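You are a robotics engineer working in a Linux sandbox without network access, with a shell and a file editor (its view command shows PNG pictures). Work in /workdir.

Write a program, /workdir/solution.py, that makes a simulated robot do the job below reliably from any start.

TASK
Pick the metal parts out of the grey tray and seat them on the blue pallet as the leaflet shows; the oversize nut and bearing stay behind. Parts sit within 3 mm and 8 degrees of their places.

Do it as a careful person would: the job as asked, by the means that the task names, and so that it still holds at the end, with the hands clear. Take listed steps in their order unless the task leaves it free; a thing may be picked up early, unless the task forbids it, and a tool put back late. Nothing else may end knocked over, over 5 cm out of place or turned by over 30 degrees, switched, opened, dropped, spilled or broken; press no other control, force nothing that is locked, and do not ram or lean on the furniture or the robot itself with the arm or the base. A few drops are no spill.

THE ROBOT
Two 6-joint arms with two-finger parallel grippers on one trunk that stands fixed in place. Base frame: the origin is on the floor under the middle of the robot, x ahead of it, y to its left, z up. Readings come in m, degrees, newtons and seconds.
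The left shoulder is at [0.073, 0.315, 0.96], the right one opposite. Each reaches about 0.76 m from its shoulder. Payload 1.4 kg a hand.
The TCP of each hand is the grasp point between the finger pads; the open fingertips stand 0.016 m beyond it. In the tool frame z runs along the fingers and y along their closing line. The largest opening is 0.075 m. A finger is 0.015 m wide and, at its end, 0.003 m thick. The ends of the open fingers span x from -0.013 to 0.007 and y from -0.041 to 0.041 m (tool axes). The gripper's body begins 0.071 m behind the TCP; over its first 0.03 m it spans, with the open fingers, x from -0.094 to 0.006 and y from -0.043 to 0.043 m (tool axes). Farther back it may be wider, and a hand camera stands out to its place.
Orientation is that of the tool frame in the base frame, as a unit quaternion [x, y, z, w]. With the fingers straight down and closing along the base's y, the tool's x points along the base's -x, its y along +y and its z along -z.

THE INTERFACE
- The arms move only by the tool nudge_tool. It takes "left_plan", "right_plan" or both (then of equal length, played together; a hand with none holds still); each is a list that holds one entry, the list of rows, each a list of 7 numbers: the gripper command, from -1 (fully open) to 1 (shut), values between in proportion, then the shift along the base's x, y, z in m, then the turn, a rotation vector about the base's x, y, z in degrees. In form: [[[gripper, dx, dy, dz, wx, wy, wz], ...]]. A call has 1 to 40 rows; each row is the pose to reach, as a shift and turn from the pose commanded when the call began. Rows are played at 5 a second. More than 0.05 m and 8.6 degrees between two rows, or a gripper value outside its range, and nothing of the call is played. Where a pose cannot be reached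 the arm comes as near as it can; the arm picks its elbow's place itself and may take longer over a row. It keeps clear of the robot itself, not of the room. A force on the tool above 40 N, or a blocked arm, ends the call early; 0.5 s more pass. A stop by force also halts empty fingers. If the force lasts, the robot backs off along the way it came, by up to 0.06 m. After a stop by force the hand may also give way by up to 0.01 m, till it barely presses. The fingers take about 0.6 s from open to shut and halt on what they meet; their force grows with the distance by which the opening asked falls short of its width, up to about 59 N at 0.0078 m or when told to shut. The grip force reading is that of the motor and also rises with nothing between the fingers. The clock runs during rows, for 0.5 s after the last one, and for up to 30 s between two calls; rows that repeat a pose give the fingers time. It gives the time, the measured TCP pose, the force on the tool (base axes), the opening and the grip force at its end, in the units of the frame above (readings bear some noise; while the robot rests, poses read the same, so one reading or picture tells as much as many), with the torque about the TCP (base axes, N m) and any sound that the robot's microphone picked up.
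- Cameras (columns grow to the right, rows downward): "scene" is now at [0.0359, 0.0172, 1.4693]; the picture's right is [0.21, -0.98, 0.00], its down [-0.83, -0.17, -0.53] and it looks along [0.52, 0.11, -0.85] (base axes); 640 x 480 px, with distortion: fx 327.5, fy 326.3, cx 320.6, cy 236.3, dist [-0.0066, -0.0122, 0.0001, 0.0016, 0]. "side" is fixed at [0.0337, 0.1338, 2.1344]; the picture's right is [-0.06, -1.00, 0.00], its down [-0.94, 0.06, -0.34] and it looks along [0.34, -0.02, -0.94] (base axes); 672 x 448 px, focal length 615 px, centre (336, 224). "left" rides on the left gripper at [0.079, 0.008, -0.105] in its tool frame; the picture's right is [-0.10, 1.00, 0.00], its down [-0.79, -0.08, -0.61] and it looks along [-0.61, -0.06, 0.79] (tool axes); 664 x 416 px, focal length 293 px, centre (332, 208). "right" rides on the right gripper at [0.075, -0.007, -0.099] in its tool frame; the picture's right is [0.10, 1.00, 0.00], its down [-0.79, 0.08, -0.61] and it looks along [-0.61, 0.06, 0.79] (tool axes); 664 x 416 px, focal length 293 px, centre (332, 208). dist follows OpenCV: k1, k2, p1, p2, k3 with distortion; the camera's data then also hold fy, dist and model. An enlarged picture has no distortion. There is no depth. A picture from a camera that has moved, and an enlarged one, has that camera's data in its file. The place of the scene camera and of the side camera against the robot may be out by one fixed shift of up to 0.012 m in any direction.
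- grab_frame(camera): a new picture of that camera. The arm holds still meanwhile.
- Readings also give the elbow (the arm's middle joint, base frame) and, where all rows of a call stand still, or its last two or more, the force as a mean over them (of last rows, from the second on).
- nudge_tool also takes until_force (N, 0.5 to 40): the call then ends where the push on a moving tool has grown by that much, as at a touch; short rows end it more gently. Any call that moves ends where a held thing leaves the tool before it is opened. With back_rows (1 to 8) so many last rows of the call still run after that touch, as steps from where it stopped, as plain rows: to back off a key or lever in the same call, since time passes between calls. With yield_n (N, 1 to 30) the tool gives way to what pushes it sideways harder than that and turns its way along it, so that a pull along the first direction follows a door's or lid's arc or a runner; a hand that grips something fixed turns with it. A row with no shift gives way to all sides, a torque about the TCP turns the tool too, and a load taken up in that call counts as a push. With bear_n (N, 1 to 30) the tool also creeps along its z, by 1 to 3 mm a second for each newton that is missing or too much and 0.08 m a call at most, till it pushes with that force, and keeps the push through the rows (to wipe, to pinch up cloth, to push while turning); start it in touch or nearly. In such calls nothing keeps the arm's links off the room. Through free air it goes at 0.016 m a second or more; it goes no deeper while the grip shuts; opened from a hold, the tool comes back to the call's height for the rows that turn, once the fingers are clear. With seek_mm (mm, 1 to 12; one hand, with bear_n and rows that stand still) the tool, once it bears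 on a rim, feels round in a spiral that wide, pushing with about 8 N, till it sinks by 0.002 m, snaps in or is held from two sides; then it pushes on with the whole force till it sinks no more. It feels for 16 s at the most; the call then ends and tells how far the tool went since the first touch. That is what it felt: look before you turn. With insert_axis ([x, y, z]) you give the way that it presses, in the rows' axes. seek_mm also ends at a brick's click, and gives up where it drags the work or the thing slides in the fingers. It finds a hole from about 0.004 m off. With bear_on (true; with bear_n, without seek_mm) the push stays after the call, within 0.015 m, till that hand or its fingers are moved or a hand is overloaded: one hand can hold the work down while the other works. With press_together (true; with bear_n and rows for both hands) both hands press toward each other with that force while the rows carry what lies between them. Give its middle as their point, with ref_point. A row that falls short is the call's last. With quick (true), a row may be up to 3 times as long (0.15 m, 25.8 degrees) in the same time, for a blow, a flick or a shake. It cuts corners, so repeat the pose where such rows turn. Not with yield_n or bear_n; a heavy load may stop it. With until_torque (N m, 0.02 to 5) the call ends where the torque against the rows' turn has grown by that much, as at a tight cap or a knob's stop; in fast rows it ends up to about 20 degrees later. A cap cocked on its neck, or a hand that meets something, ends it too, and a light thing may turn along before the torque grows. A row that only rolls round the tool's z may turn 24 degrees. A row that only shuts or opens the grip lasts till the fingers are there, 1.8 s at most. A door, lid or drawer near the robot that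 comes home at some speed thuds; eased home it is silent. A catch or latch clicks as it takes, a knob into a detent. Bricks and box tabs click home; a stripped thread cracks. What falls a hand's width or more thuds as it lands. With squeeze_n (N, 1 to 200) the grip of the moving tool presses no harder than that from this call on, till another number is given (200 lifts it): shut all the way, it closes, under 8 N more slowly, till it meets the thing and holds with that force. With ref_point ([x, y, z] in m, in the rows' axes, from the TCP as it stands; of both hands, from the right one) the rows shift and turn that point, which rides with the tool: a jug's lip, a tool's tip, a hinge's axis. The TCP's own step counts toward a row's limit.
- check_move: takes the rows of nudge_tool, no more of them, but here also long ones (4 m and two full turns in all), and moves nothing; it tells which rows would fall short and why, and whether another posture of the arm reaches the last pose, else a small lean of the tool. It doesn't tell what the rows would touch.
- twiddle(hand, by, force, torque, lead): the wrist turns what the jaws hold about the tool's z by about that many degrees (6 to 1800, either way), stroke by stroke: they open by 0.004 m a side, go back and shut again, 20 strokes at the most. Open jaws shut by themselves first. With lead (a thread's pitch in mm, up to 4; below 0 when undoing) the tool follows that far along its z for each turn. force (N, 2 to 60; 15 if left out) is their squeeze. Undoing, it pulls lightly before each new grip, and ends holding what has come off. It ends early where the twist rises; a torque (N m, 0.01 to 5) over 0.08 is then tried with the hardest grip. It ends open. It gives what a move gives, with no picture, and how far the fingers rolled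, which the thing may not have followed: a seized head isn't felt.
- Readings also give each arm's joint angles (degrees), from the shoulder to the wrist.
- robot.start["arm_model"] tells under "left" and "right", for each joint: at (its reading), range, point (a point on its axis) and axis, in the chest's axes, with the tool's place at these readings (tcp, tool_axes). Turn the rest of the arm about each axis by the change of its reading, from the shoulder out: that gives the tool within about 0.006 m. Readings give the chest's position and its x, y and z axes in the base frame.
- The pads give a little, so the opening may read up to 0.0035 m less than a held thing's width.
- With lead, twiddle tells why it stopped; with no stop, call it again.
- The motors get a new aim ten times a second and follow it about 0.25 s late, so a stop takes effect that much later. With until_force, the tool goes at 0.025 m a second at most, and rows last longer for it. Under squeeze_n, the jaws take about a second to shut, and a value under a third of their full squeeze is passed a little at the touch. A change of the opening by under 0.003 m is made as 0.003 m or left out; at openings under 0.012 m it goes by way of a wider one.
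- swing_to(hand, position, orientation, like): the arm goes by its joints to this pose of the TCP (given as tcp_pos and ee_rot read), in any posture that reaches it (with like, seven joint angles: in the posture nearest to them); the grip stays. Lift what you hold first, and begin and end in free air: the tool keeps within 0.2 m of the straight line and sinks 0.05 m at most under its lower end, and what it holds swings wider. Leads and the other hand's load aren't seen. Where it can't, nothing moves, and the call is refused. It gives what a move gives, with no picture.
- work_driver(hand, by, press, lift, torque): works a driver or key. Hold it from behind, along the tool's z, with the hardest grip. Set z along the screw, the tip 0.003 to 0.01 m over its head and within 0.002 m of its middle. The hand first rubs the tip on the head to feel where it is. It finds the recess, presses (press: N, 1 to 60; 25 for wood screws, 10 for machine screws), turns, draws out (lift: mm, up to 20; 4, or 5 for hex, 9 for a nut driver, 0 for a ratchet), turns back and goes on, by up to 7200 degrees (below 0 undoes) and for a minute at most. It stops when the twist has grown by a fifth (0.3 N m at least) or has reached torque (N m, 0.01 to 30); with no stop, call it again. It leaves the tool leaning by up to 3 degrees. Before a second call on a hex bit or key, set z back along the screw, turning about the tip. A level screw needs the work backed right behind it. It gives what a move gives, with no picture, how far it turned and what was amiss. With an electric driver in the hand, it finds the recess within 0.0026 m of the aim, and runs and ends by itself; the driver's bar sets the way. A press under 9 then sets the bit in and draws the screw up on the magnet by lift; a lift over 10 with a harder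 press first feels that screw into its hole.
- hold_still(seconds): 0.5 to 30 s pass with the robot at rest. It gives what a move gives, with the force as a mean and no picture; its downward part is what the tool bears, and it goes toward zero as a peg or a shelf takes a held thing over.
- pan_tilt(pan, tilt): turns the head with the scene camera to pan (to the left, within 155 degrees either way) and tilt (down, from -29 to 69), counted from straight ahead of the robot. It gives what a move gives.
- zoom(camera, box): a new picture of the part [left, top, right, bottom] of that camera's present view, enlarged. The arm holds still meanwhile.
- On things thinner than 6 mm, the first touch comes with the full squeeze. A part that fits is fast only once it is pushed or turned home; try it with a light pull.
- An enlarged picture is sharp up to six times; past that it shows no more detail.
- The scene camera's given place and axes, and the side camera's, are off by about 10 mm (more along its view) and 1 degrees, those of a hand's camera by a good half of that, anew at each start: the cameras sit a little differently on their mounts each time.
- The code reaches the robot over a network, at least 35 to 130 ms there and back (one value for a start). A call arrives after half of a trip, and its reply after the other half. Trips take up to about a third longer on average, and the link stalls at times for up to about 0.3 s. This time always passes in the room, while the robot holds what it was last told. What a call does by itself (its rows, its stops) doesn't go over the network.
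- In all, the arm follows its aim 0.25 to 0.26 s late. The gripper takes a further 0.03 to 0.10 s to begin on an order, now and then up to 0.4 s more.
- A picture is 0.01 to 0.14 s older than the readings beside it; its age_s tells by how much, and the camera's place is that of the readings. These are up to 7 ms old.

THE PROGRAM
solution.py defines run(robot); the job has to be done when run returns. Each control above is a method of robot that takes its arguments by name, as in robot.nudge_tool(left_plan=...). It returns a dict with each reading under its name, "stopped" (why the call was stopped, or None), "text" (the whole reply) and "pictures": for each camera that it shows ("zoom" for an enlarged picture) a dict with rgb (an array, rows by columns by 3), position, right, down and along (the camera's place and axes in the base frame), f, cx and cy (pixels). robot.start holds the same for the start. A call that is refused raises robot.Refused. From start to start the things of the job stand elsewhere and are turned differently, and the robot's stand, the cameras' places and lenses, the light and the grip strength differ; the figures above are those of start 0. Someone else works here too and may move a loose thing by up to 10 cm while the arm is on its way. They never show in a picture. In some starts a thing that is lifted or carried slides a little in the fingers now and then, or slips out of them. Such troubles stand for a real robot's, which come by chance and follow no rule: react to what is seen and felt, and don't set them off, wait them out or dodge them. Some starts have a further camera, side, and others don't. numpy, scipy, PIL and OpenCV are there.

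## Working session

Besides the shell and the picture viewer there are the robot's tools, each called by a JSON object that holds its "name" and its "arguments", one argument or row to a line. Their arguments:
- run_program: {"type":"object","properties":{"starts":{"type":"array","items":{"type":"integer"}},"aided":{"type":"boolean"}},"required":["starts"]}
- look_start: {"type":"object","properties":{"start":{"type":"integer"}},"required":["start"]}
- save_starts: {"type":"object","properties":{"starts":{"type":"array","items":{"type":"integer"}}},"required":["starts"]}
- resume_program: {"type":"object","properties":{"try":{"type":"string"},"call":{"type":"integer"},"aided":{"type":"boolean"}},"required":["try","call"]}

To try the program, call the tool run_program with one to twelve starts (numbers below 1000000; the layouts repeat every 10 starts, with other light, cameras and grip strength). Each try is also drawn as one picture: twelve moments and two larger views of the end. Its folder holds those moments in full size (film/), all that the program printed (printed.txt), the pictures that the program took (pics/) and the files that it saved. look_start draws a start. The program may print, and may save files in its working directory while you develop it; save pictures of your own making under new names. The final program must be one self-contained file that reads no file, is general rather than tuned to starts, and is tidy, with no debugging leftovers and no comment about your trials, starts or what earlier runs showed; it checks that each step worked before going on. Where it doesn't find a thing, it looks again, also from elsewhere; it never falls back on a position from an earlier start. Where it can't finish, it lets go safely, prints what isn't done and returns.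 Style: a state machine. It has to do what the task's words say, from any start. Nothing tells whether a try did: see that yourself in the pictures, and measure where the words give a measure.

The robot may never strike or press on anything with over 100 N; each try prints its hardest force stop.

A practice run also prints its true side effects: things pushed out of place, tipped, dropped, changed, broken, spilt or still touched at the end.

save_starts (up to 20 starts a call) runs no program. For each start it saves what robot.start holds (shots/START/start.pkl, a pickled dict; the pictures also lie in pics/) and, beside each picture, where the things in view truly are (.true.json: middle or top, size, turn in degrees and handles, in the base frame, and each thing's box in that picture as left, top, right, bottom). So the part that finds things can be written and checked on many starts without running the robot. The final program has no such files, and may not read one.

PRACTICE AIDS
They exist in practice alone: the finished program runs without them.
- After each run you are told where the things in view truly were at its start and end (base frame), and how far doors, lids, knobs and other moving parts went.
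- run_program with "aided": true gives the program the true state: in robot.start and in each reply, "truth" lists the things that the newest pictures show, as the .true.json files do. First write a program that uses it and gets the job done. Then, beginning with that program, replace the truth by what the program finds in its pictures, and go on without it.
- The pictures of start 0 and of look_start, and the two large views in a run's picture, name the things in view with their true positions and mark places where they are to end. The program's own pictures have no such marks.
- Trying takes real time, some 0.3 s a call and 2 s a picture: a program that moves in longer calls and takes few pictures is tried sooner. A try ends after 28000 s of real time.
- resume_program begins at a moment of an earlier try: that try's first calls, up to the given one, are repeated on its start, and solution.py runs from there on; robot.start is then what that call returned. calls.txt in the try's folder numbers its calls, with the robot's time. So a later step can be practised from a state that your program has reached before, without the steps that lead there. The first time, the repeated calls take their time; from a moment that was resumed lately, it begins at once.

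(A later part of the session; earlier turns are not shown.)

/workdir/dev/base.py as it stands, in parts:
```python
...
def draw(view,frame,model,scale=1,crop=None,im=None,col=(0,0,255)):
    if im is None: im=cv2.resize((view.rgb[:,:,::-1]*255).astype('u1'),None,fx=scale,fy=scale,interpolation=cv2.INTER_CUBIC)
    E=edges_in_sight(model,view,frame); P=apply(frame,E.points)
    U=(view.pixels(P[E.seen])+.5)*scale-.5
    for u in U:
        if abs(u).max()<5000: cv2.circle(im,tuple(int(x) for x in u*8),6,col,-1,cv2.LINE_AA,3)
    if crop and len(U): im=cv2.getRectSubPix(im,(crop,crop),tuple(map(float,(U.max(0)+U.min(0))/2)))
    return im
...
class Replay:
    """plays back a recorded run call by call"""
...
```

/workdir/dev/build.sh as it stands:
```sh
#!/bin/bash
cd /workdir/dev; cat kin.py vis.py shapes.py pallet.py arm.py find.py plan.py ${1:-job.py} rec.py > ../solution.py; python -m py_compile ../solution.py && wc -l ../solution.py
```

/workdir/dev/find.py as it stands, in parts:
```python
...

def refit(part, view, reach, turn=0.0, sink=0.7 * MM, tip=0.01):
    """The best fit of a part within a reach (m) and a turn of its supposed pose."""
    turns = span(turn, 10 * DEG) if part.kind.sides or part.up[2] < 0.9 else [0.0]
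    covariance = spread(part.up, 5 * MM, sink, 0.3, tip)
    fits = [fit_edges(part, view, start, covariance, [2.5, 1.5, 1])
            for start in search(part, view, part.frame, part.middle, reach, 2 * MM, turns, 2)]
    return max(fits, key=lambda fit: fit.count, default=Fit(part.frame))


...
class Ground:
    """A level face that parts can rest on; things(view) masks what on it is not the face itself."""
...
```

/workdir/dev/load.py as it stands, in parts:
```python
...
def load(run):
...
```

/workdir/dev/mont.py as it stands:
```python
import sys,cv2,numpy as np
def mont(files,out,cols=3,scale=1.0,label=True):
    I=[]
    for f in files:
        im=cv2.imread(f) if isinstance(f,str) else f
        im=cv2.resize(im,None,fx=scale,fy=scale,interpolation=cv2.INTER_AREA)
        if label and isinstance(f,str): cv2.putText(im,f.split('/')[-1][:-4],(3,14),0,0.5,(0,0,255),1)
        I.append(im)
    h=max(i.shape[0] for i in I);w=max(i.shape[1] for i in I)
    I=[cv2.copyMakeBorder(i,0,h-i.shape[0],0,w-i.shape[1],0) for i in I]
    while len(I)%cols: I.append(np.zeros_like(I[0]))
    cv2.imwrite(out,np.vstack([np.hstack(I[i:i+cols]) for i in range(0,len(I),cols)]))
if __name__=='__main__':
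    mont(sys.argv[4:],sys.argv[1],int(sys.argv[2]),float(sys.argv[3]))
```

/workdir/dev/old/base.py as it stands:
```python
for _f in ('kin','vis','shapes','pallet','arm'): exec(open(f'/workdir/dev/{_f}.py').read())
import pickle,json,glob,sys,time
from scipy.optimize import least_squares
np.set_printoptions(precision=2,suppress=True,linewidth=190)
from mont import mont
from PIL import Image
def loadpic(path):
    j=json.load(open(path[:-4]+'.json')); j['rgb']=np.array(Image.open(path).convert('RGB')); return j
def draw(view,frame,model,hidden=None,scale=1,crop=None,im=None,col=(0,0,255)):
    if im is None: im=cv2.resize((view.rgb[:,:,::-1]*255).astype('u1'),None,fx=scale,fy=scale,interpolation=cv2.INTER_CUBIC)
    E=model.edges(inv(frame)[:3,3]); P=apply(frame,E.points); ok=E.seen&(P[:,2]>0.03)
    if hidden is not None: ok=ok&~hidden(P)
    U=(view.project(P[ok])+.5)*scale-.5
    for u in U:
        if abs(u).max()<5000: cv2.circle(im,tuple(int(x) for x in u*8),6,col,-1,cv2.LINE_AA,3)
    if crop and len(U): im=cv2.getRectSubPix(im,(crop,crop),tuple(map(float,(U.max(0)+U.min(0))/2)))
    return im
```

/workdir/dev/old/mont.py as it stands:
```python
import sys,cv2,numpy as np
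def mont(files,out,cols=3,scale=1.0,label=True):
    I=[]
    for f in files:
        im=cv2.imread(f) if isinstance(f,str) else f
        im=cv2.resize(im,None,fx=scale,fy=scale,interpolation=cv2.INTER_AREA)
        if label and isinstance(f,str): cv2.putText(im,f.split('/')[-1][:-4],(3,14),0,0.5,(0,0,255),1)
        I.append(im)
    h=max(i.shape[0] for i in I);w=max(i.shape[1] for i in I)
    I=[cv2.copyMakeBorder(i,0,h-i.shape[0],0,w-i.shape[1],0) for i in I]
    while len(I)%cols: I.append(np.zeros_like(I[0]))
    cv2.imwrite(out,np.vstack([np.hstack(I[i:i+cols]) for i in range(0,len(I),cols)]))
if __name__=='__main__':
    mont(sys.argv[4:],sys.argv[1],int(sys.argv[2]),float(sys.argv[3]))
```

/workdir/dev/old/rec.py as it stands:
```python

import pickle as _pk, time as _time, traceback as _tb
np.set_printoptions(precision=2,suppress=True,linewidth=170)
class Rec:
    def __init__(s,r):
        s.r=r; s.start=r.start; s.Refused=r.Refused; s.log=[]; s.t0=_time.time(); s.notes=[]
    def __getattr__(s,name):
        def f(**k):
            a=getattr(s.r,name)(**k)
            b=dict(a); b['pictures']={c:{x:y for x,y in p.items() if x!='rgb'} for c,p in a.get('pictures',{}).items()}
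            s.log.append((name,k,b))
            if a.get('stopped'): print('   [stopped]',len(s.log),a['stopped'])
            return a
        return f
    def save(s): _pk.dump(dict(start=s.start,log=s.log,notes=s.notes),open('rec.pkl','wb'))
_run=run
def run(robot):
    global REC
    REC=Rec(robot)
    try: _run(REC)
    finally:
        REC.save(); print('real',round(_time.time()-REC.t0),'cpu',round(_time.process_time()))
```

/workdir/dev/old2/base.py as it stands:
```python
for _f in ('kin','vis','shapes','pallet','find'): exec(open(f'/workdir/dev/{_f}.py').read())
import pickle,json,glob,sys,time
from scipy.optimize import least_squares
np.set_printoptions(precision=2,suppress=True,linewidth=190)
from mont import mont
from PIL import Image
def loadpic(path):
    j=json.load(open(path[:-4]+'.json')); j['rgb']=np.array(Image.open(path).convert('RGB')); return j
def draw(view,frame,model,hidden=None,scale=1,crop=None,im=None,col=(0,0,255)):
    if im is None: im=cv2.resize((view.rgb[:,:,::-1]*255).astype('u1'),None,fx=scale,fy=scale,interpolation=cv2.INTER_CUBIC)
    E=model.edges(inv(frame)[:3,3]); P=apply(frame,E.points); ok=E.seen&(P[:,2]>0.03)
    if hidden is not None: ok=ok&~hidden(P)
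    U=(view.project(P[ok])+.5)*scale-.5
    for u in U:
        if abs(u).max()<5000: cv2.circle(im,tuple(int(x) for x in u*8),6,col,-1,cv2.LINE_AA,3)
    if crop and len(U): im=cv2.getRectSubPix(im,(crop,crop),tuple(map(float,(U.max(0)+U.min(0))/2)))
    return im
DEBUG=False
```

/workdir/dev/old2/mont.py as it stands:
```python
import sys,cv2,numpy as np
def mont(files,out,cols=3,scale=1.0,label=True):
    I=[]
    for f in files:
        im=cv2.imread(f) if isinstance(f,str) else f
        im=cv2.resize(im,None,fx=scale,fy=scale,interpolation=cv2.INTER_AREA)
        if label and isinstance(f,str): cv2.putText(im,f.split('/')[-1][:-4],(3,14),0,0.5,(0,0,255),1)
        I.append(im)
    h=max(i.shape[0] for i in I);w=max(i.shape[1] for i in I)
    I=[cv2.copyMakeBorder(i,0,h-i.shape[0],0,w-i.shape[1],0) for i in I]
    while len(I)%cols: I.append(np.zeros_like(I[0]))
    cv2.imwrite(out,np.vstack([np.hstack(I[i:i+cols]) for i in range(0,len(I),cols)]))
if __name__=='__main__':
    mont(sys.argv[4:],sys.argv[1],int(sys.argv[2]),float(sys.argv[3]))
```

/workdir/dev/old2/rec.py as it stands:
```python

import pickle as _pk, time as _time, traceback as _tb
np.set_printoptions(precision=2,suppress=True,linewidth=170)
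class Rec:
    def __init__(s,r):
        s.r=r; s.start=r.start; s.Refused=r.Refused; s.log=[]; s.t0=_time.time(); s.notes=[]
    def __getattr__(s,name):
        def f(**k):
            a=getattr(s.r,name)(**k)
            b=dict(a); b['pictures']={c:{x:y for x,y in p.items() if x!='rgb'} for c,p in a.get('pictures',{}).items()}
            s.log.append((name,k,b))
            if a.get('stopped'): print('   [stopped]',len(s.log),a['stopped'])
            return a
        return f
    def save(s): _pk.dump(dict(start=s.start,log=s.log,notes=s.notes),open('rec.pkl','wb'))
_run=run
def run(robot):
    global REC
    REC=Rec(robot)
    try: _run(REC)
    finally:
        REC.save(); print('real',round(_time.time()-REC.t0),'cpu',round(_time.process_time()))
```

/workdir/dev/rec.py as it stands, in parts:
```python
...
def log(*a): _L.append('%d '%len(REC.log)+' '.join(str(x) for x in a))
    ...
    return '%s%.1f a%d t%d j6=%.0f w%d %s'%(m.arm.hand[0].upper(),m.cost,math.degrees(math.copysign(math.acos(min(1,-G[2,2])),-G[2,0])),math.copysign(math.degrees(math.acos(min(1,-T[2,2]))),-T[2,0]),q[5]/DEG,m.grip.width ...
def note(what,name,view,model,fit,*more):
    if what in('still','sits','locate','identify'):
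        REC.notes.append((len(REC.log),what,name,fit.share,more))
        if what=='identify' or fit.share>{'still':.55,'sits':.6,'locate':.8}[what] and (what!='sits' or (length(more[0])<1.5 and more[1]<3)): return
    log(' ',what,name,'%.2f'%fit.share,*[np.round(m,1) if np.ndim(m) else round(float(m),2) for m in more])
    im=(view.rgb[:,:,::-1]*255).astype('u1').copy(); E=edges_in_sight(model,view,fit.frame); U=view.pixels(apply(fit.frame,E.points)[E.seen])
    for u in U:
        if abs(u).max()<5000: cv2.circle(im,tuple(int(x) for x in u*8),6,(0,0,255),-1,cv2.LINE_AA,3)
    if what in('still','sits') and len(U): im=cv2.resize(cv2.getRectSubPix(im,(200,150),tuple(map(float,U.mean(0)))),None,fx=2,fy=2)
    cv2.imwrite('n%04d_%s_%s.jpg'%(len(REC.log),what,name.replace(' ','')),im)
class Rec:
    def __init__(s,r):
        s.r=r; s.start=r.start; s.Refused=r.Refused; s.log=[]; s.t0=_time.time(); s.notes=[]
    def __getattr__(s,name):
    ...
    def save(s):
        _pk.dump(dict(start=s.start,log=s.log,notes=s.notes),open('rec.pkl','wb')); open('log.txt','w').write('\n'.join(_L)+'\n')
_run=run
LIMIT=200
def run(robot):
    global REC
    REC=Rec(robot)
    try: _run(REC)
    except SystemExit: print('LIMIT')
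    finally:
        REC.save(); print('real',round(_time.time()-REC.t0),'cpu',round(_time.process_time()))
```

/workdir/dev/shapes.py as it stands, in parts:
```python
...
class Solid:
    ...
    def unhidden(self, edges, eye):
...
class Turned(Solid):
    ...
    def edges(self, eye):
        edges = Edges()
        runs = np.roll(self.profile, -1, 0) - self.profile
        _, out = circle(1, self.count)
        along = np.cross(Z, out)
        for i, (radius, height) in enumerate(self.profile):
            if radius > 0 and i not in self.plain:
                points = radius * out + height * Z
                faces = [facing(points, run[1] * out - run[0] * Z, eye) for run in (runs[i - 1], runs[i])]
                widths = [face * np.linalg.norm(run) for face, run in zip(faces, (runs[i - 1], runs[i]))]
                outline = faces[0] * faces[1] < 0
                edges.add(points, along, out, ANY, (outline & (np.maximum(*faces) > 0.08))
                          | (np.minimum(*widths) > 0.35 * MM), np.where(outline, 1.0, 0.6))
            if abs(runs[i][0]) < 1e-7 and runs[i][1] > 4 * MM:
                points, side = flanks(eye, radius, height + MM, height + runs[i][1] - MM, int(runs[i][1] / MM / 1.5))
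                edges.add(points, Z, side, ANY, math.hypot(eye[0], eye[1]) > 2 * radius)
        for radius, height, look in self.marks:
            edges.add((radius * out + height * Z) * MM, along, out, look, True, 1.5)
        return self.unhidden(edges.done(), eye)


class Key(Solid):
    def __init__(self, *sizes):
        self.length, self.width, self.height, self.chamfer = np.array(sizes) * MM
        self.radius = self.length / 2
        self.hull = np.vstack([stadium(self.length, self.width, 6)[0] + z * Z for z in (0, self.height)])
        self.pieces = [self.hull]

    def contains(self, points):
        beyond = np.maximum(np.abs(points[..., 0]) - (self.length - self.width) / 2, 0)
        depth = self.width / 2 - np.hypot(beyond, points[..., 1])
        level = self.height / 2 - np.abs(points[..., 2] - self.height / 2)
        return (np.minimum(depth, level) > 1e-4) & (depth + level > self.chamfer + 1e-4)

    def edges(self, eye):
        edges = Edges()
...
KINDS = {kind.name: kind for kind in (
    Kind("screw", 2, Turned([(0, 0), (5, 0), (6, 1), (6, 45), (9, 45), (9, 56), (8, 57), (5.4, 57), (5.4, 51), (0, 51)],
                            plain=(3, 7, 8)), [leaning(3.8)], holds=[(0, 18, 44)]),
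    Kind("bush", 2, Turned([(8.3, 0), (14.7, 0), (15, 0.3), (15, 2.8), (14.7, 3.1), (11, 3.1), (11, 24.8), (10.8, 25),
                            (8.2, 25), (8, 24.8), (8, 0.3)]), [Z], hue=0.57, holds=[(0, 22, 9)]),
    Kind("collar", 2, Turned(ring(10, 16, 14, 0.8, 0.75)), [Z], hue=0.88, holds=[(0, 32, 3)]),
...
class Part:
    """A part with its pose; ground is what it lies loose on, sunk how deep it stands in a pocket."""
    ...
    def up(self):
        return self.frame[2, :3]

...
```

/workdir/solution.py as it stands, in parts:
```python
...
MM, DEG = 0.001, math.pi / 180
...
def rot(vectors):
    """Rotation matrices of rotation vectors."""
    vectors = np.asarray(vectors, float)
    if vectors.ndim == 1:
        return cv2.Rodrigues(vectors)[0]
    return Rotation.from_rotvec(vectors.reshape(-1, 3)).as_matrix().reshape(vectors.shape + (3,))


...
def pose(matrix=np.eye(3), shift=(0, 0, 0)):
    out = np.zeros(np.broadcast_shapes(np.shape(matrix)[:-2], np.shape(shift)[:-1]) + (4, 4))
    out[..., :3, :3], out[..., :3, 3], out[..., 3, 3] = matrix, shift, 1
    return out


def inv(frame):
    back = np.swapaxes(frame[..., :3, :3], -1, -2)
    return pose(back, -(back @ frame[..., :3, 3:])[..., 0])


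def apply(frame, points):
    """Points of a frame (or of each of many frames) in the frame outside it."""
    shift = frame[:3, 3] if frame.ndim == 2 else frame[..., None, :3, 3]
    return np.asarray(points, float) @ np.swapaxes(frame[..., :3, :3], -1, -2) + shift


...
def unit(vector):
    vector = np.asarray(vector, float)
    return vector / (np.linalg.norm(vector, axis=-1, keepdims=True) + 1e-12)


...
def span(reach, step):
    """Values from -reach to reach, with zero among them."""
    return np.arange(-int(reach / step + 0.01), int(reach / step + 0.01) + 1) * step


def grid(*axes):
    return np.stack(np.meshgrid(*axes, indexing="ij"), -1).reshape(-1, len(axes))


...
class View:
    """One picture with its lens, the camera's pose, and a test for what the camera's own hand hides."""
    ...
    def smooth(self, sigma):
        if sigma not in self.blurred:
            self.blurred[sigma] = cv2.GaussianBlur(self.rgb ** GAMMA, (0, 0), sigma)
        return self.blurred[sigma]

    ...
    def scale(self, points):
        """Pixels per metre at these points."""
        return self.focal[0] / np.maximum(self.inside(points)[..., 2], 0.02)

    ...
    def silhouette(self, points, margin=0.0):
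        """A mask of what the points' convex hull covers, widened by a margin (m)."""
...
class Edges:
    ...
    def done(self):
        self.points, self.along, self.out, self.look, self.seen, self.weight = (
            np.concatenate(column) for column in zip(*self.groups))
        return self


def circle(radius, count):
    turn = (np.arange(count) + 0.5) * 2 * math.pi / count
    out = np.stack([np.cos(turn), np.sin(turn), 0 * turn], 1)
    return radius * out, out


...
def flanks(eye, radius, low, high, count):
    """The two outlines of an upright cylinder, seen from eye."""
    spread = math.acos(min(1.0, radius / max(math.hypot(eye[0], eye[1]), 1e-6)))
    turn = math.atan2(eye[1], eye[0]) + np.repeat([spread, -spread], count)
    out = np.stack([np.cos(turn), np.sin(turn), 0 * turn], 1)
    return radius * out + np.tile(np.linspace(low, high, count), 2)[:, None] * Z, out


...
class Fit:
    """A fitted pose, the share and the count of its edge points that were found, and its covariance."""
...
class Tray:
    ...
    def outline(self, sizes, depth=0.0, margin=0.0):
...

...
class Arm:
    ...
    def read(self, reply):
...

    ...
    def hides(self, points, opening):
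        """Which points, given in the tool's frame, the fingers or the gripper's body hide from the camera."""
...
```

View /tmp/m.png

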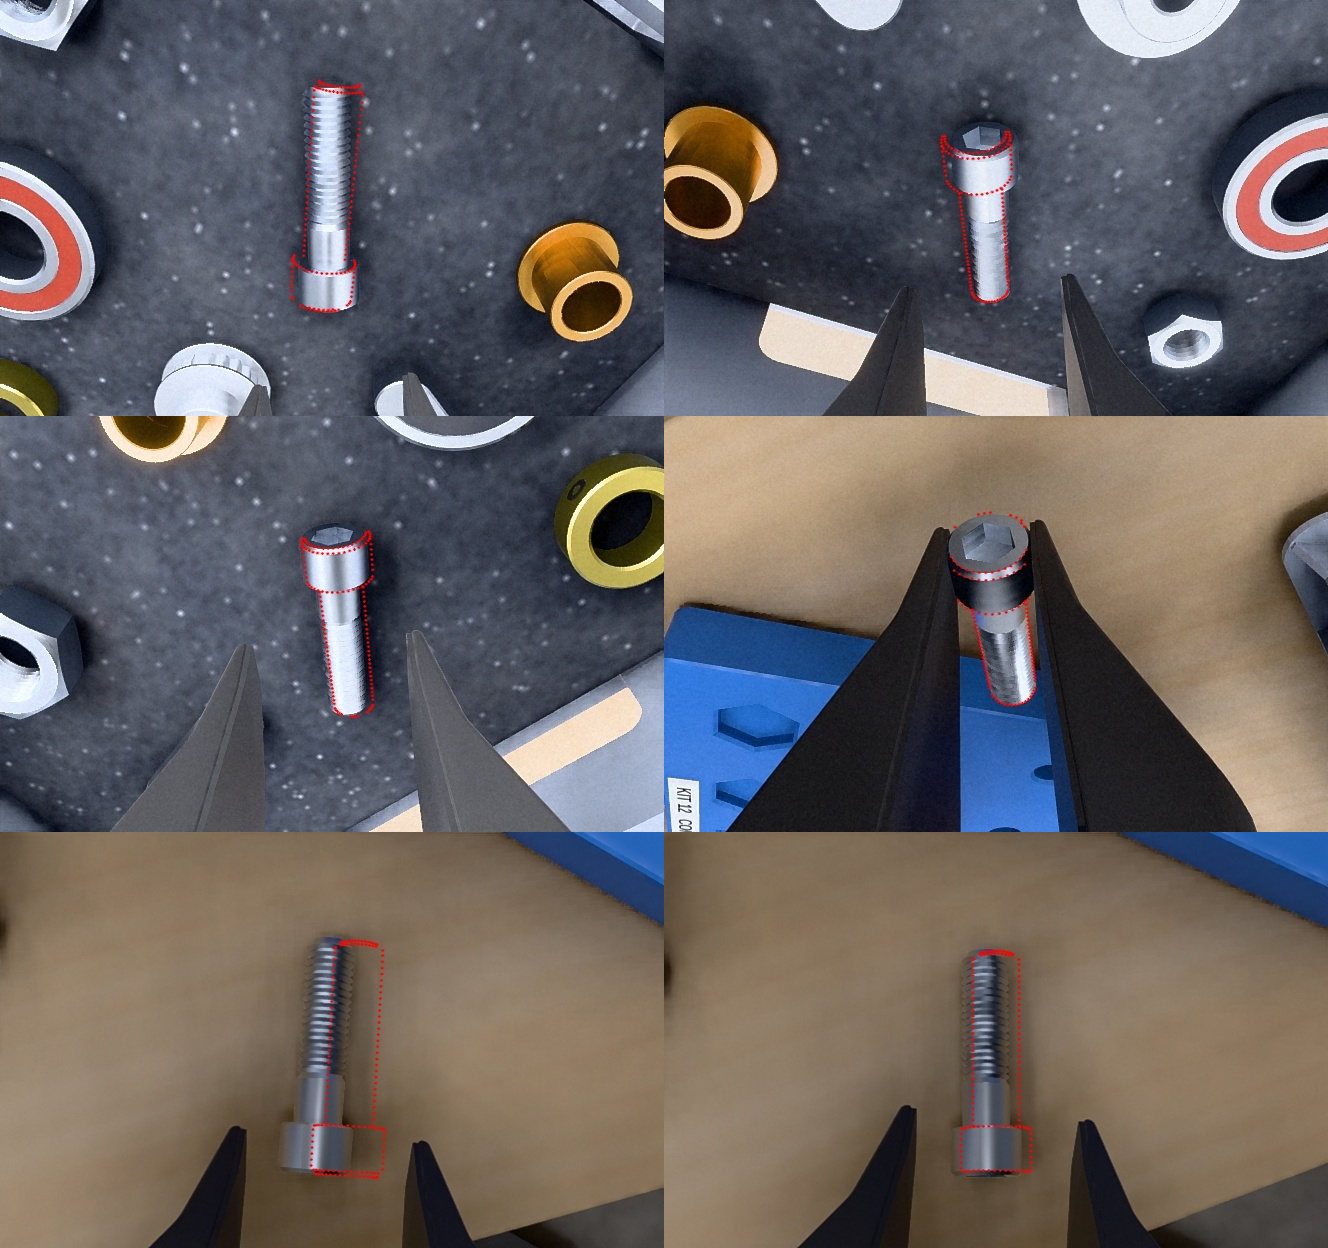

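```bash
cd /workdir/dev; python - <<'EOF'
import re
s=open('shapes.py').read()
s=s.replace('''        return self.unhidden(edges.done(), eye)


class Key(Solid):''','''        return self.unhidden(edges.done(), eye)

    def gleam(self, eye, up):
        """For one that lies on its side: the points that mirror the room above, and points just outside its outline."""
        inner, outer = [], []
        _, out = circle(1, 36)
        for (radius, low), (other, high) in zip(self.profile, self.profile[1:]):
            if radius == other and high > low + 0.5 * MM:
                toward = unit(eye - (low + high) / 2 * Z)
                shows = out[(out @ toward > 0.3) & (2 * (out @ toward) * (out @ up) - toward @ up > 0.25)]
                heights = np.linspace(low, high, int((high - low) / MM / 2) + 2)[:, None, None] * Z
                inner.append((radius * shows + heights).reshape(-1, 3))
                outer.append(flanks(eye, radius + 1.5 * MM, low, high, len(heights))[0])
        return np.vstack(inner), np.vstack(outer)


class Key(Solid):''',1)
open('shapes.py','w').write(s)
s=open('find.py').read()
s=s.replace('''def refit(part, view, reach, turn=0.0, sink=0.7 * MM, tip=0.01):
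    """The best fit of a part within a reach (m) and a turn of its supposed pose."""
''','''def fit_gleam(part, view, reach, turn):
    """Fits round steel that lies on its side. Its outline mirrors the ground, so the band along its top has to tell."""
    light = view.smooth(1.0) + 0.004
    near = view.silhouette(part.middle + circle(0.045, 8)[0])
    if not near.any():
        return Fit(part.frame)
    change = np.log(light / np.median(light[near], 0))
    odd = np.clip(np.maximum(np.abs(change[..., 2] - change[..., 0]) / 0.7, change.mean(-1) / 1.4), 0, 1)
    fit = Fit(part.frame)
    for reach, step, turns in ((reach, 1.5 * MM, span(turn, 5 * DEG)), (1.5 * MM, 0.3 * MM, span(4 * DEG, DEG))):
        blurred = cv2.GaussianBlur(odd, (0, 0), max(0.5, (step / 2 + 0.3 * MM) * view.scale(part.middle)))
        start = fit.frame
        centre = apply(start, part.kind.middle)
        shifts = pose(shift=grid(span(reach, step), span(reach, step), [0]) + centre)
        for angle in turns:
            frames = shifts @ pose(rot(angle * Z)) @ pose(shift=-centre) @ start
            frame, means = frames[len(frames) // 2], []
            for points in part.kind.shape.gleam(apply(inv(frame), view.frame[:3, 3]), part.up):
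                pixels = view.pixels(apply(frames, points[~view.hides(apply(frame, points))])).astype(np.float32)
                means.append(cv2.remap(blurred, pixels, None, cv2.INTER_LINEAR).sum(1) / len(points) if pixels.size else 0)
            scores = np.broadcast_to(means[0] - means[1], len(frames))
            if scores.max() > fit.share:
                fit = Fit(frames[scores.argmax()], scores.max())
    return fit


def refit(part, view, reach, turn=0.0, sink=0.7 * MM, tip=0.01):
    """The best fit of a part within a reach (m) and a turn of its supposed pose."""
    if isinstance(part.kind.shape, Turned) and part.kind.hue is None and abs(part.up[2]) < 0.9:
        return fit_gleam(part, view, reach, turn)
''',1)
open('find.py','w').write(s)
s=open('rec.py').read()
s=s.replace('''def note(what,name,view,model,fit,*more):
''','''def note(what,name,view,model,fit,*more):
    if what in('take','held','still','sits','pallet') : REC.views.append(dict(n=len(REC.log),what=what,name=name,cam=view.frame.copy(),prior=model.frame.copy(),fit=fit.frame,share=fit.share,ground=getattr(getattr(model,'ground',None),'name',None)))
''').replace("s.notes=[]","s.notes=[]; s.views=[]").replace("notes=s.notes)","notes=s.notes,views=s.views)")
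open('rec.py','w').write(s)
EOF
cat > t12.py <<'EOF'
# replay run 015 with its own program, and test the new fit at each note
import sys,types
exec(open('/workdir/dev/base.py').read())
import os; os.makedirs('/tmp/rp',exist_ok=True); os.chdir('/tmp/rp')
old={}
exec(open('/workdir/runs/015_start0/solution.py').read(),old)
r=Replay('/workdir/runs/015_start0')
cases=[]
def note(what,name,view,model,fit,*more):
    if what in('take','still') :
        v=View.__new__(View); v.__dict__=dict(view.__dict__); v.blurred={}; v.hides=None
        cases.append((r.i,what,name,v,model.frame.copy(),model.ground.name,fit.frame,fit.share))
old['note']=note; old['log']=lambda *a:None
try: old['Job'](r).run()
except Exception as e: print('ended',repr(e),r.i)
pickle.dump([c for c in cases if c[1]=='take' or (c[2]=='screw' and (c[0]<70 or c[5]=='table'))],open('/tmp/cases.pkl','wb'))
EOF
export OMP_NUM_THREADS=1; time python t12.py
```

```text
ended IndexError('list index out of range') 201
real	0m47.350s
user	0m46.708s
sys	0m0.689s
```

```bash
cd /workdir/dev; cat > t13.py <<'EOF'
exec(open('/workdir/dev/base.py').read())
ims=[]
for n,what,name,v,prior,g,old,share in pickle.load(open('/tmp/cases.pkl','rb')):
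    if name!='screw' or n in(68,74,86,98,104,110,137,146,199): continue
    v.hides=lambda p:np.zeros(len(p),bool)
    part=Part(KINDS[name],prior,Ground(g,None)); t=time.time()
    fit=refit(part,v,12*MM,10*DEG)
    print(n,what,g,'%.2f'%fit.share,(fit.frame-prior)[:3,3]*1e3,(fit.frame-old)[:3,3]*1e3,'%.2fs'%(time.time()-t))
    part.ground=None; sc=300/(v.scale(part.middle)*0.09)
    ims.append(draw(v,fit.frame,part,sc,300))
mont(ims[:15],'/tmp/m.png',5)
EOF
export OMP_NUM_THREADS=1; python t13.py
```

```text
60 still tray 0.61 [2.02 1.77 0.  ] [2.02 1.77 0.  ] 0.06s
60 still tray 0.87 [ 0.61 -0.46  0.  ] [ 0.61 -0.46  0.  ] 0.05s
62 take tray 0.74 [3.46 0.92 0.  ] [-3.01 -1.23 -0.3 ] 0.06s
66 still tray 0.61 [-0.33  0.53  0.  ] [-0.33  0.53  0.  ] 0.06s
66 still tray 0.87 [ 0.61 -0.46  0.  ] [ 0.61 -0.46  0.  ] 0.06s
80 take tray 0.85 [0.3  0.89 0.  ] [-0.83 -0.44 -0.29] 0.06s
92 take tray 0.64 [-2.83 -0.53  0.  ] [-3.46  2.31  0.05] 0.06s
116 take tray 0.83 [1.29 1.49 0.  ] [-0.27 -0.62  0.25] 0.05s
130 still table 0.77 [1.06 1.37 0.  ] [1.06 1.37 0.  ] 0.07s
133 take table 0.69 [0.76 3.52 0.  ] [3.15 7.06 0.18] 0.08s
139 still table 0.77 [0.76 1.37 0.  ] [0.76 1.37 0.  ] 0.06s
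142 take table 0.70 [0.69 4.21 0.  ] [1.33 2.06 0.61] 0.06s
148 still table 0.77 [1.21 2.91 0.  ] [1.21 2.91 0.  ] 0.05s
164 still table 0.75 [0.9  1.11 0.  ] [0.9  1.11 0.  ] 0.05s
183 still table 0.77 [1.05 1.33 0.  ] [1.05 1.33 0.  ] 0.05s
```

View /tmp/m.png

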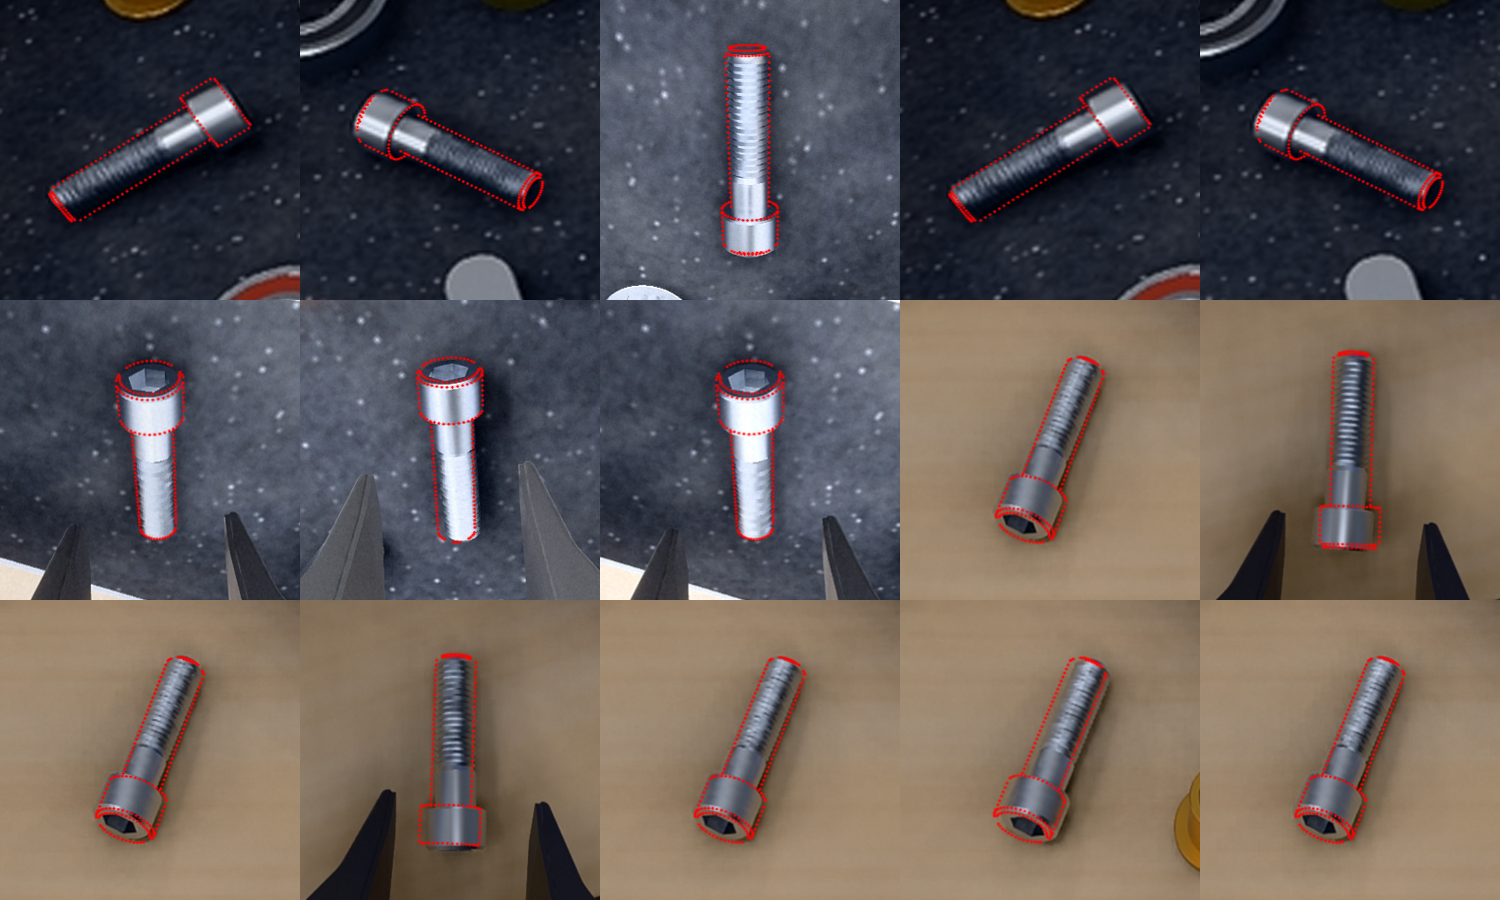

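```bash
cd /workdir/dev; sed -i 's/^LIMIT=200/LIMIT=900/' rec.py; ./build.sh
```

```text
1836 ../solution.py
```

{"name": "run_program", "arguments": {
  "starts": [0,3],
  "aided": true
}}

```text
start 0: the program ran to its end; ended at 905 s after 566 calls; force stops 0; side effects: none; picture: runs/016_start0/film.png
truly, at the start (base frame, m): kit pallet middle [0.513, -0.117, 0.761], turned -43.0 degrees; cap screw middle [0.521, 0.417, 0.812], turned 16.0 degrees; cap screw middle [0.548, 0.193, 0.812], turned -7.0 degrees; bronze bush middle [0.594, 0.44, 0.817], turned -82.0 degrees; bronze bush middle [0.543, 0.267, 0.817], turned -82.0 degrees; shaft collar middle [0.627, 0.182, 0.811], turned 118.0 degrees; shaft collar middle [0.469, 0.294, 0.811], turned -7.0 degrees; toothed pulley middle [0.527, 0.338, 0.817], turned -82.0 degrees; ball bearing middle [0.454, 0.358, 0.811], turned -82.0 degrees; steel nut middle [0.615, 0.312, 0.811], turned -68.0 degrees; steel nut middle [0.439, 0.421, 0.811], turned -41.0 degrees; parallel key middle [0.597, 0.37, 0.81], turned -20.0 degrees; parallel key middle [0.481, 0.17, 0.81], turned 22.0 degrees; oversize nut middle [0.462, 0.234, 0.813], turned -62.0 degrees; grey picking tray middle [0.53, 0.302, 0.799], turned 8.0 degrees
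truly, at the end (base frame, m): kit pallet middle [0.513, -0.117, 0.761], turned -43.0 degrees; cap screw middle [0.48, -0.012, 0.775], turned -9.0 degrees; cap screw middle [0.503, -0.023, 0.773], turned -72.0 degrees; bronze bush middle [0.617, -0.14, 0.777], turned -167.0 degrees; bronze bush middle [0.572, -0.098, 0.777], turned -94.0 degrees; shaft collar middle [0.484, -0.09, 0.772], turned 95.0 degrees; shaft collar middle [0.442, -0.051, 0.772], turned -167.0 degrees; toothed pulley middle [0.531, -0.134, 0.778], turned 63.0 degrees; ball bearing middle [0.581, -0.178, 0.767], turned -7.0 degrees; steel nut middle [0.443, -0.124, 0.766], turned -103.0 degrees; steel nut middle [0.404, -0.089, 0.766], turned -164.0 degrees; parallel key middle [0.54, -0.216, 0.767], turned -44.0 degrees; parallel key middle [0.489, -0.169, 0.767], turned -43.0 degrees; oversize nut middle [0.462, 0.234, 0.813], turned -62.0 degrees; grey picking tray middle [0.53, 0.302, 0.799], turned 8.0 degrees
Not seated: screw, screw
real 744 cpu 81

start 3: the program ran to its end; ended at 916 s after 608 calls; force stops 0; side effects: none; picture: runs/016_start3/film.png
truly, at the start (base frame, m): kit pallet middle [0.433, -0.393, 0.761], turned 93.0 degrees; cap screw middle [0.474, 0.161, 0.812], turned 9.0 degrees; cap screw middle [0.472, -0.065, 0.812], turned -14.0 degrees; bronze bush middle [0.549, 0.174, 0.817], turned -90.0 degrees; bronze bush middle [0.477, 0.01, 0.817], turned -90.0 degrees; shaft collar middle [0.549, -0.086, 0.811], turned 110.0 degrees; shaft collar middle [0.406, 0.045, 0.811], turned -15.0 degrees; toothed pulley middle [0.47, 0.082, 0.817], turned -90.0 degrees; ball bearing middle [0.4, 0.111, 0.811], turned -90.0 degrees; steel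 nut middle [0.554, 0.044, 0.811], turned -76.0 degrees; steel nut middle [0.393, 0.175, 0.811], turned -49.0 degrees; parallel key middle [0.544, 0.104, 0.81], turned -28.0 degrees; parallel key middle [0.403, -0.079, 0.81], turned 14.0 degrees; oversize nut middle [0.393, -0.013, 0.813], turned -70.0 degrees; oversize bearing middle [0.541, -0.02, 0.811], turned -90.0 degrees; grey picking tray middle [0.468, 0.046, 0.799], turned 0.0 degrees
truly, at the end (base frame, m): kit pallet middle [0.433, -0.393, 0.761], turned 93.0 degrees; cap screw middle [0.384, -0.491, 0.775], turned 59.0 degrees; cap screw middle [0.381, -0.436, 0.775], turned -39.0 degrees; bronze bush middle [0.374, -0.304, 0.777], turned 118.0 degrees; bronze bush middle [0.377, -0.366, 0.777], turned -130.0 degrees; shaft collar middle [0.435, -0.432, 0.772], turned 29.0 degrees; shaft collar middle [0.438, -0.488, 0.772], turned -94.0 degrees; toothed pulley middle [0.431, -0.367, 0.778], turned -165.0 degrees; ball bearing middle [0.427, -0.301, 0.767], turned -132.0 degrees; steel nut middle [0.493, -0.487, 0.766], turned -88.0 degrees; steel nut middle [0.49, -0.436, 0.766], turned -147.0 degrees; parallel key middle [0.482, -0.302, 0.767], turned 93.0 degrees; parallel key middle [0.486, -0.372, 0.767], turned -87.0 degrees
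Not seated: screw, screw
real 754 cpu 83
```

```bash
cd /workdir/runs; grep -v "locate\| survey\| choose$\| take$\| deliver$\| back_off\| insert$\| set_down$" 016_start0/log.txt | head -150
```

```text
0 prepare
23 calibrate
60 screw L6.8 a90 t3 j6=-60 w18 @0.50,0.44,0.83
62   take screw 0.75 [ 1.4 -0.3  0. ]
64 grip 16.5 off [-1.8  1.9 -3.4]
65 L6.7 a90 t3 j6=-57 w18 @0.34,0.12,0.77
67   held screw 0.62 [-3.2 -0.6  3.3  0.   3.9 -0.4]
69 down [-1.   0.3 -0.7]
76 screw L3.7 a54 t-31 j6=-43 w18 @0.34,0.12,0.77
78   take screw 0.67 [-1.4  0.7  0. ]
80 grip 16.4 off [ 2.8 -0.3 -1. ]
81 L2.7 a54 t54 j6=17 w18 seat
83   held screw 0.71 [ 1.1 -0.3  0.5 -0.1 -0.5  0.3]
84   pallet  0.92 [ 2.6  1.6  2.2 -0.3 -0.3  0.3]
86   held screw 0.62 [ 0.2 -0.1 -0.2 -0.  -0.2  0.1]
87   pallet  0.76 [-0.7 -0.6  0.3 -0.1  0.1 -0.1]
87 miss [ 1. -2.]
88 miss [ 1.9 -2.2]
89 miss [ 0.6 -1.1]
90 miss [-1.8  4.2]
92 in [-1.5 -1.9 -0.5]
98   sits screw 0.34 [-0.5  0.3 -0.1] 0.97
99   sits screw 0.37 [-0.7  0.4 -0.1] 0.46
99 screw L7.0 a-90 t-3 j6=-104 w18 @0.53,0.17,0.83
101   take screw 0.68 [-2.1 -1.7  0. ]
103 grip 16.5 off [-0.7  1.6 -2.1]
104 L6.7 a-90 t-3 j6=-15 w18 @0.35,-0.01,0.77
106   held screw 0.67 [-1.8 -0.4  1.2  0.   0.9  0.6]
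108 down [ 0.3 -1.6 -0.6]
116 screw L5.1 a-40 t46 j6=-16 w18 @0.35,-0.01,0.77
118   take screw 0.60 [-1.1 -4.2  0. ]
120 grip 16.5 off [-0.5  0.5 -0.4]
121 L3.0 a-40 t-40 j6=-98 w18 seat
123   held screw 0.97 [-0.7 -0.3  0.  -0.   0.1 -0.1]
124   pallet  0.81 [-0.6 -3.1 -0.8 -0.3 -0.7 -0.3]
126   held screw 0.96 [-0.  -0.   0.  -0.   0.1 -0. ]
127   pallet  0.85 [-0.  -0.8 -1.8 -0.3  0.1  0. ]
127 miss [-15.9   3.6]
128 miss [-17.1   2.9]
129 miss [-7.7  8.1]
130 miss [-6.1  7.7]
132 in [ 3.5 -6.3 12.7]
133 wiggled [ 3.3 -6.7 13.2]
140   sits screw 0.41 [-0.1 -0.2 -0. ] 0.89
141   sits screw 0.60 [-1.8 -0.1 -0.4] 1.23
141 screw NONE
144   sits screw 0.41 [-0.1 -0.2  0. ] 0.89
145   sits screw 0.61 [-1.7 -0.1 -0.4] 0.83
145 screw NONE
148   sits screw 0.41 [-0.1 -0.2 -0. ] 0.92
149   sits screw 0.60 [-1.7 -0.1 -0.4] 0.73
149 screw NONE
152   sits screw 0.41 [-0.1 -0.2 -0. ] 0.9
153   sits screw 0.61 [-1.7 -0.1 -0.4] 0.72
153 screw NONE
156   sits screw 0.41 [-0.  -0.2 -0. ] 0.86
157   sits screw 0.60 [-1.7 -0.1 -0.4] 0.65
157 screw NONE
160   sits screw 0.41 [-0.1 -0.2 -0. ] 0.85
161   sits screw 0.60 [-1.7 -0.1 -0.5] 0.64
161 screw NONE
164   sits screw 0.41 [-0.  -0.2 -0. ] 0.86
165   sits screw 0.61 [-1.7 -0.1 -0.4] 0.64
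165 bush L3.9 a0 t1 j6=66 w22 @0.54,0.27,0.82
167   take bush 0.85 [-2.3 -0.3 -0.2]
169 grip 0.0 off [-1.5 -2.1 -3.4]
175   sits screw 0.41 [-0.  -0.2 -0. ] 1.06
176   sits screw 0.62 [-1.7 -0.1 -0.4] 1.05
176   still bush 0.16 0.0
177 bush L4.4 a11 t11 j6=4 w22 @0.53,0.17,0.82
179   take bush 0.81 [-0.2 -1.5  0.1]
181 grip 20.8 off [-2.1 -1.2 -2.2]
182 L4.0 a11 t11 j6=-4 w22 @0.34,0.04,0.76
184   held bush 0.50 [-0.2 -0.3  0.1  0.2  0.  -0.1]
186 down [-1.8  0.5 -0.5]
192   sits screw 0.43 [-0.1 -0.2 -0. ] 0.75
193   sits screw 0.60 [-1.7 -0.1 -0.4] 0.98
194 bush R0.9 a21 t22 j6=13 w22 @0.34,0.04,0.76
196   take bush 0.38 [0.6 2.8 0.7]
200   sits screw 0.41 [-0.1 -0.2 -0. ] 0.89
201   sits screw 0.61 [-1.7 -0.1 -0.4] 1.52
202 bush R2.7 a-11 t-12 j6=-66 w22 @0.34,0.04,0.76
204   take bush 0.65 [-1.7  2.  -0.1]
206 grip 20.5 off [-0.8 -1.1 -3.8]
207 R1.3 a-11 t-11 j6=-109 w22 seat
209   held bush 0.82 [-0.2  0.1 -1.  -0.3 -0.2 -0.1]
210   pallet  0.74 [ 0.9 -0.7  0.8 -0.6 -0.3 -0. ]
212   held bush 0.72 [-0.2  0.   0.3 -0.  -0.1 -0. ]
213   pallet  0.83 [ 0.4  0.5 -0.4  0.2  0.  -0.1]
213 miss [ 2.3 -0.1]
214 miss [0.8 0.7]
215 miss [ 1.2 -1.1]
216 miss [0.1 1. ]
218 in [-0.6 -0.1  5.3]
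219 wiggled [-0.7  1.6  0.3]
226   sits screw 0.41 [-0.1 -0.2  0. ] 0.9
227   sits screw 0.58 [-1.7 -0.1 -0.5] 0.59
227 bush L5.7 a21 t22 j6=-3 w22 @0.59,0.44,0.82
229   take bush 0.74 [ 2.6 -1.2  0.6]
231 grip 20.6 off [-1.  -0.8 -0.6]
232 L5.3 a21 t21 j6=-4 w22 @0.34,0.04,0.76
234   held bush 0.74 [ 0.3 -0.3 -0.7 -0.3  0.3  0.2]
236 down [-0.6  1.1 -0.5]
242   sits screw 0.40 [-0.1 -0.2 -0. ] 0.92
243   sits screw 0.59 [-1.8 -0.1 -0.5] 1.09
244 bush R1.8 a32 t32 j6=10 w22 @0.34,0.04,0.76
246   take bush 0.46 [0.8 2.8 0.4]
248 grip 20.7 off [-1.5  3.2 -1. ]
249 R0.9 a32 t31 j6=-2 w22 seat
251   held bush 0.70 [ 0.   0.1 -1.   0.2  0.7 -0.2]
252   pallet  0.89 [ 1.9  0.2  1.1 -0.5  0.  -0.3]
254   held bush 0.71 [ 0.1 -0.  -0.1  0.   0.  -0. ]
255   pallet  0.87 [-0.1  0.3 -0.  -0.2 -0.1 -0.3]
255 miss [ 1.  -1.5]
256 miss [1.1 0.4]
257 miss [ 1.  -2.1]
258 miss [0.5 2. ]
260 in [ 0.2 -0.   3.2]
261 wiggled [-0.  2.  1.]
267   sits screw 0.42 [-0.  -0.2  0.1] 0.96
268   sits screw 0.58 [-1.8 -0.1 -0.5] 0.98
268 collar L0.3 a0 t1 j6=3 w32 @0.46,0.29,0.82
270   take collar 0.72 [-0.4 -1.1  0.1]
272 grip 30.2 off [-1.6  0.3 -3.1]
273 L0.3 a0 t0 j6=-102 w32 seat
275   held collar 0.91 [-1.1 -0.3  0.3 -0.3  2.2 -0. ]
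276   pallet  0.64 [-0.8 -1.7  0.8 -0.7  0.4 -0. ]
278   held collar 0.81 [-0.1 -0.   0.2 -0.1 -0.   0. ]
279   pallet  0.68 [-0.1 -0.8 -1.7 -0.3 -0.2 -0.1]
279 miss [-2.4 -1.1]
280 miss [0.2 0.1]
281 in [-1.8 -0.   0.1]
288   sits screw 0.42 [-0.1 -0.3  0. ] 0.91
289   sits screw 0.58 [-1.8 -0.1 -0.5] 0.86
289 collar L1.9 a32 t32 j6=-28 w32 @0.62,0.18,0.82
291   take collar 0.78 [ 0.6 -5.   0.8]
293 grip 30.8 off [-3.  -0.4 -1.4]
294 L0.9 a32 t31 j6=-16 w32 seat
296   held collar 0.77 [ 0.7 -0.3 -0.8  0.1  0.7 -0.2]
297   pallet  0.78 [ 1.9 -4.4  1.9 -0.6 -0.5 -0.2]
299   held collar 0.88 [-0.1  0.   0.1  0.  -0.1 -0. ]
300   pallet  0.70 [-0.4 -1.  -0.3 -0.   0.2 -0.2]
300 miss [-2.4 -1.5]
301 miss [-1.6  0.3]
302 miss [1.7 0.2]
303 miss [-1.  -0.8]
305 in [2.7 2.  7.5]
306 wiggled [ 1.  -0.6  0.4]
312   sits screw 0.43 [-0.1 -0.4  0.1] 0.81
313   sits screw 0.57 [-1.8 -0.1 -0.5] 0.71
```

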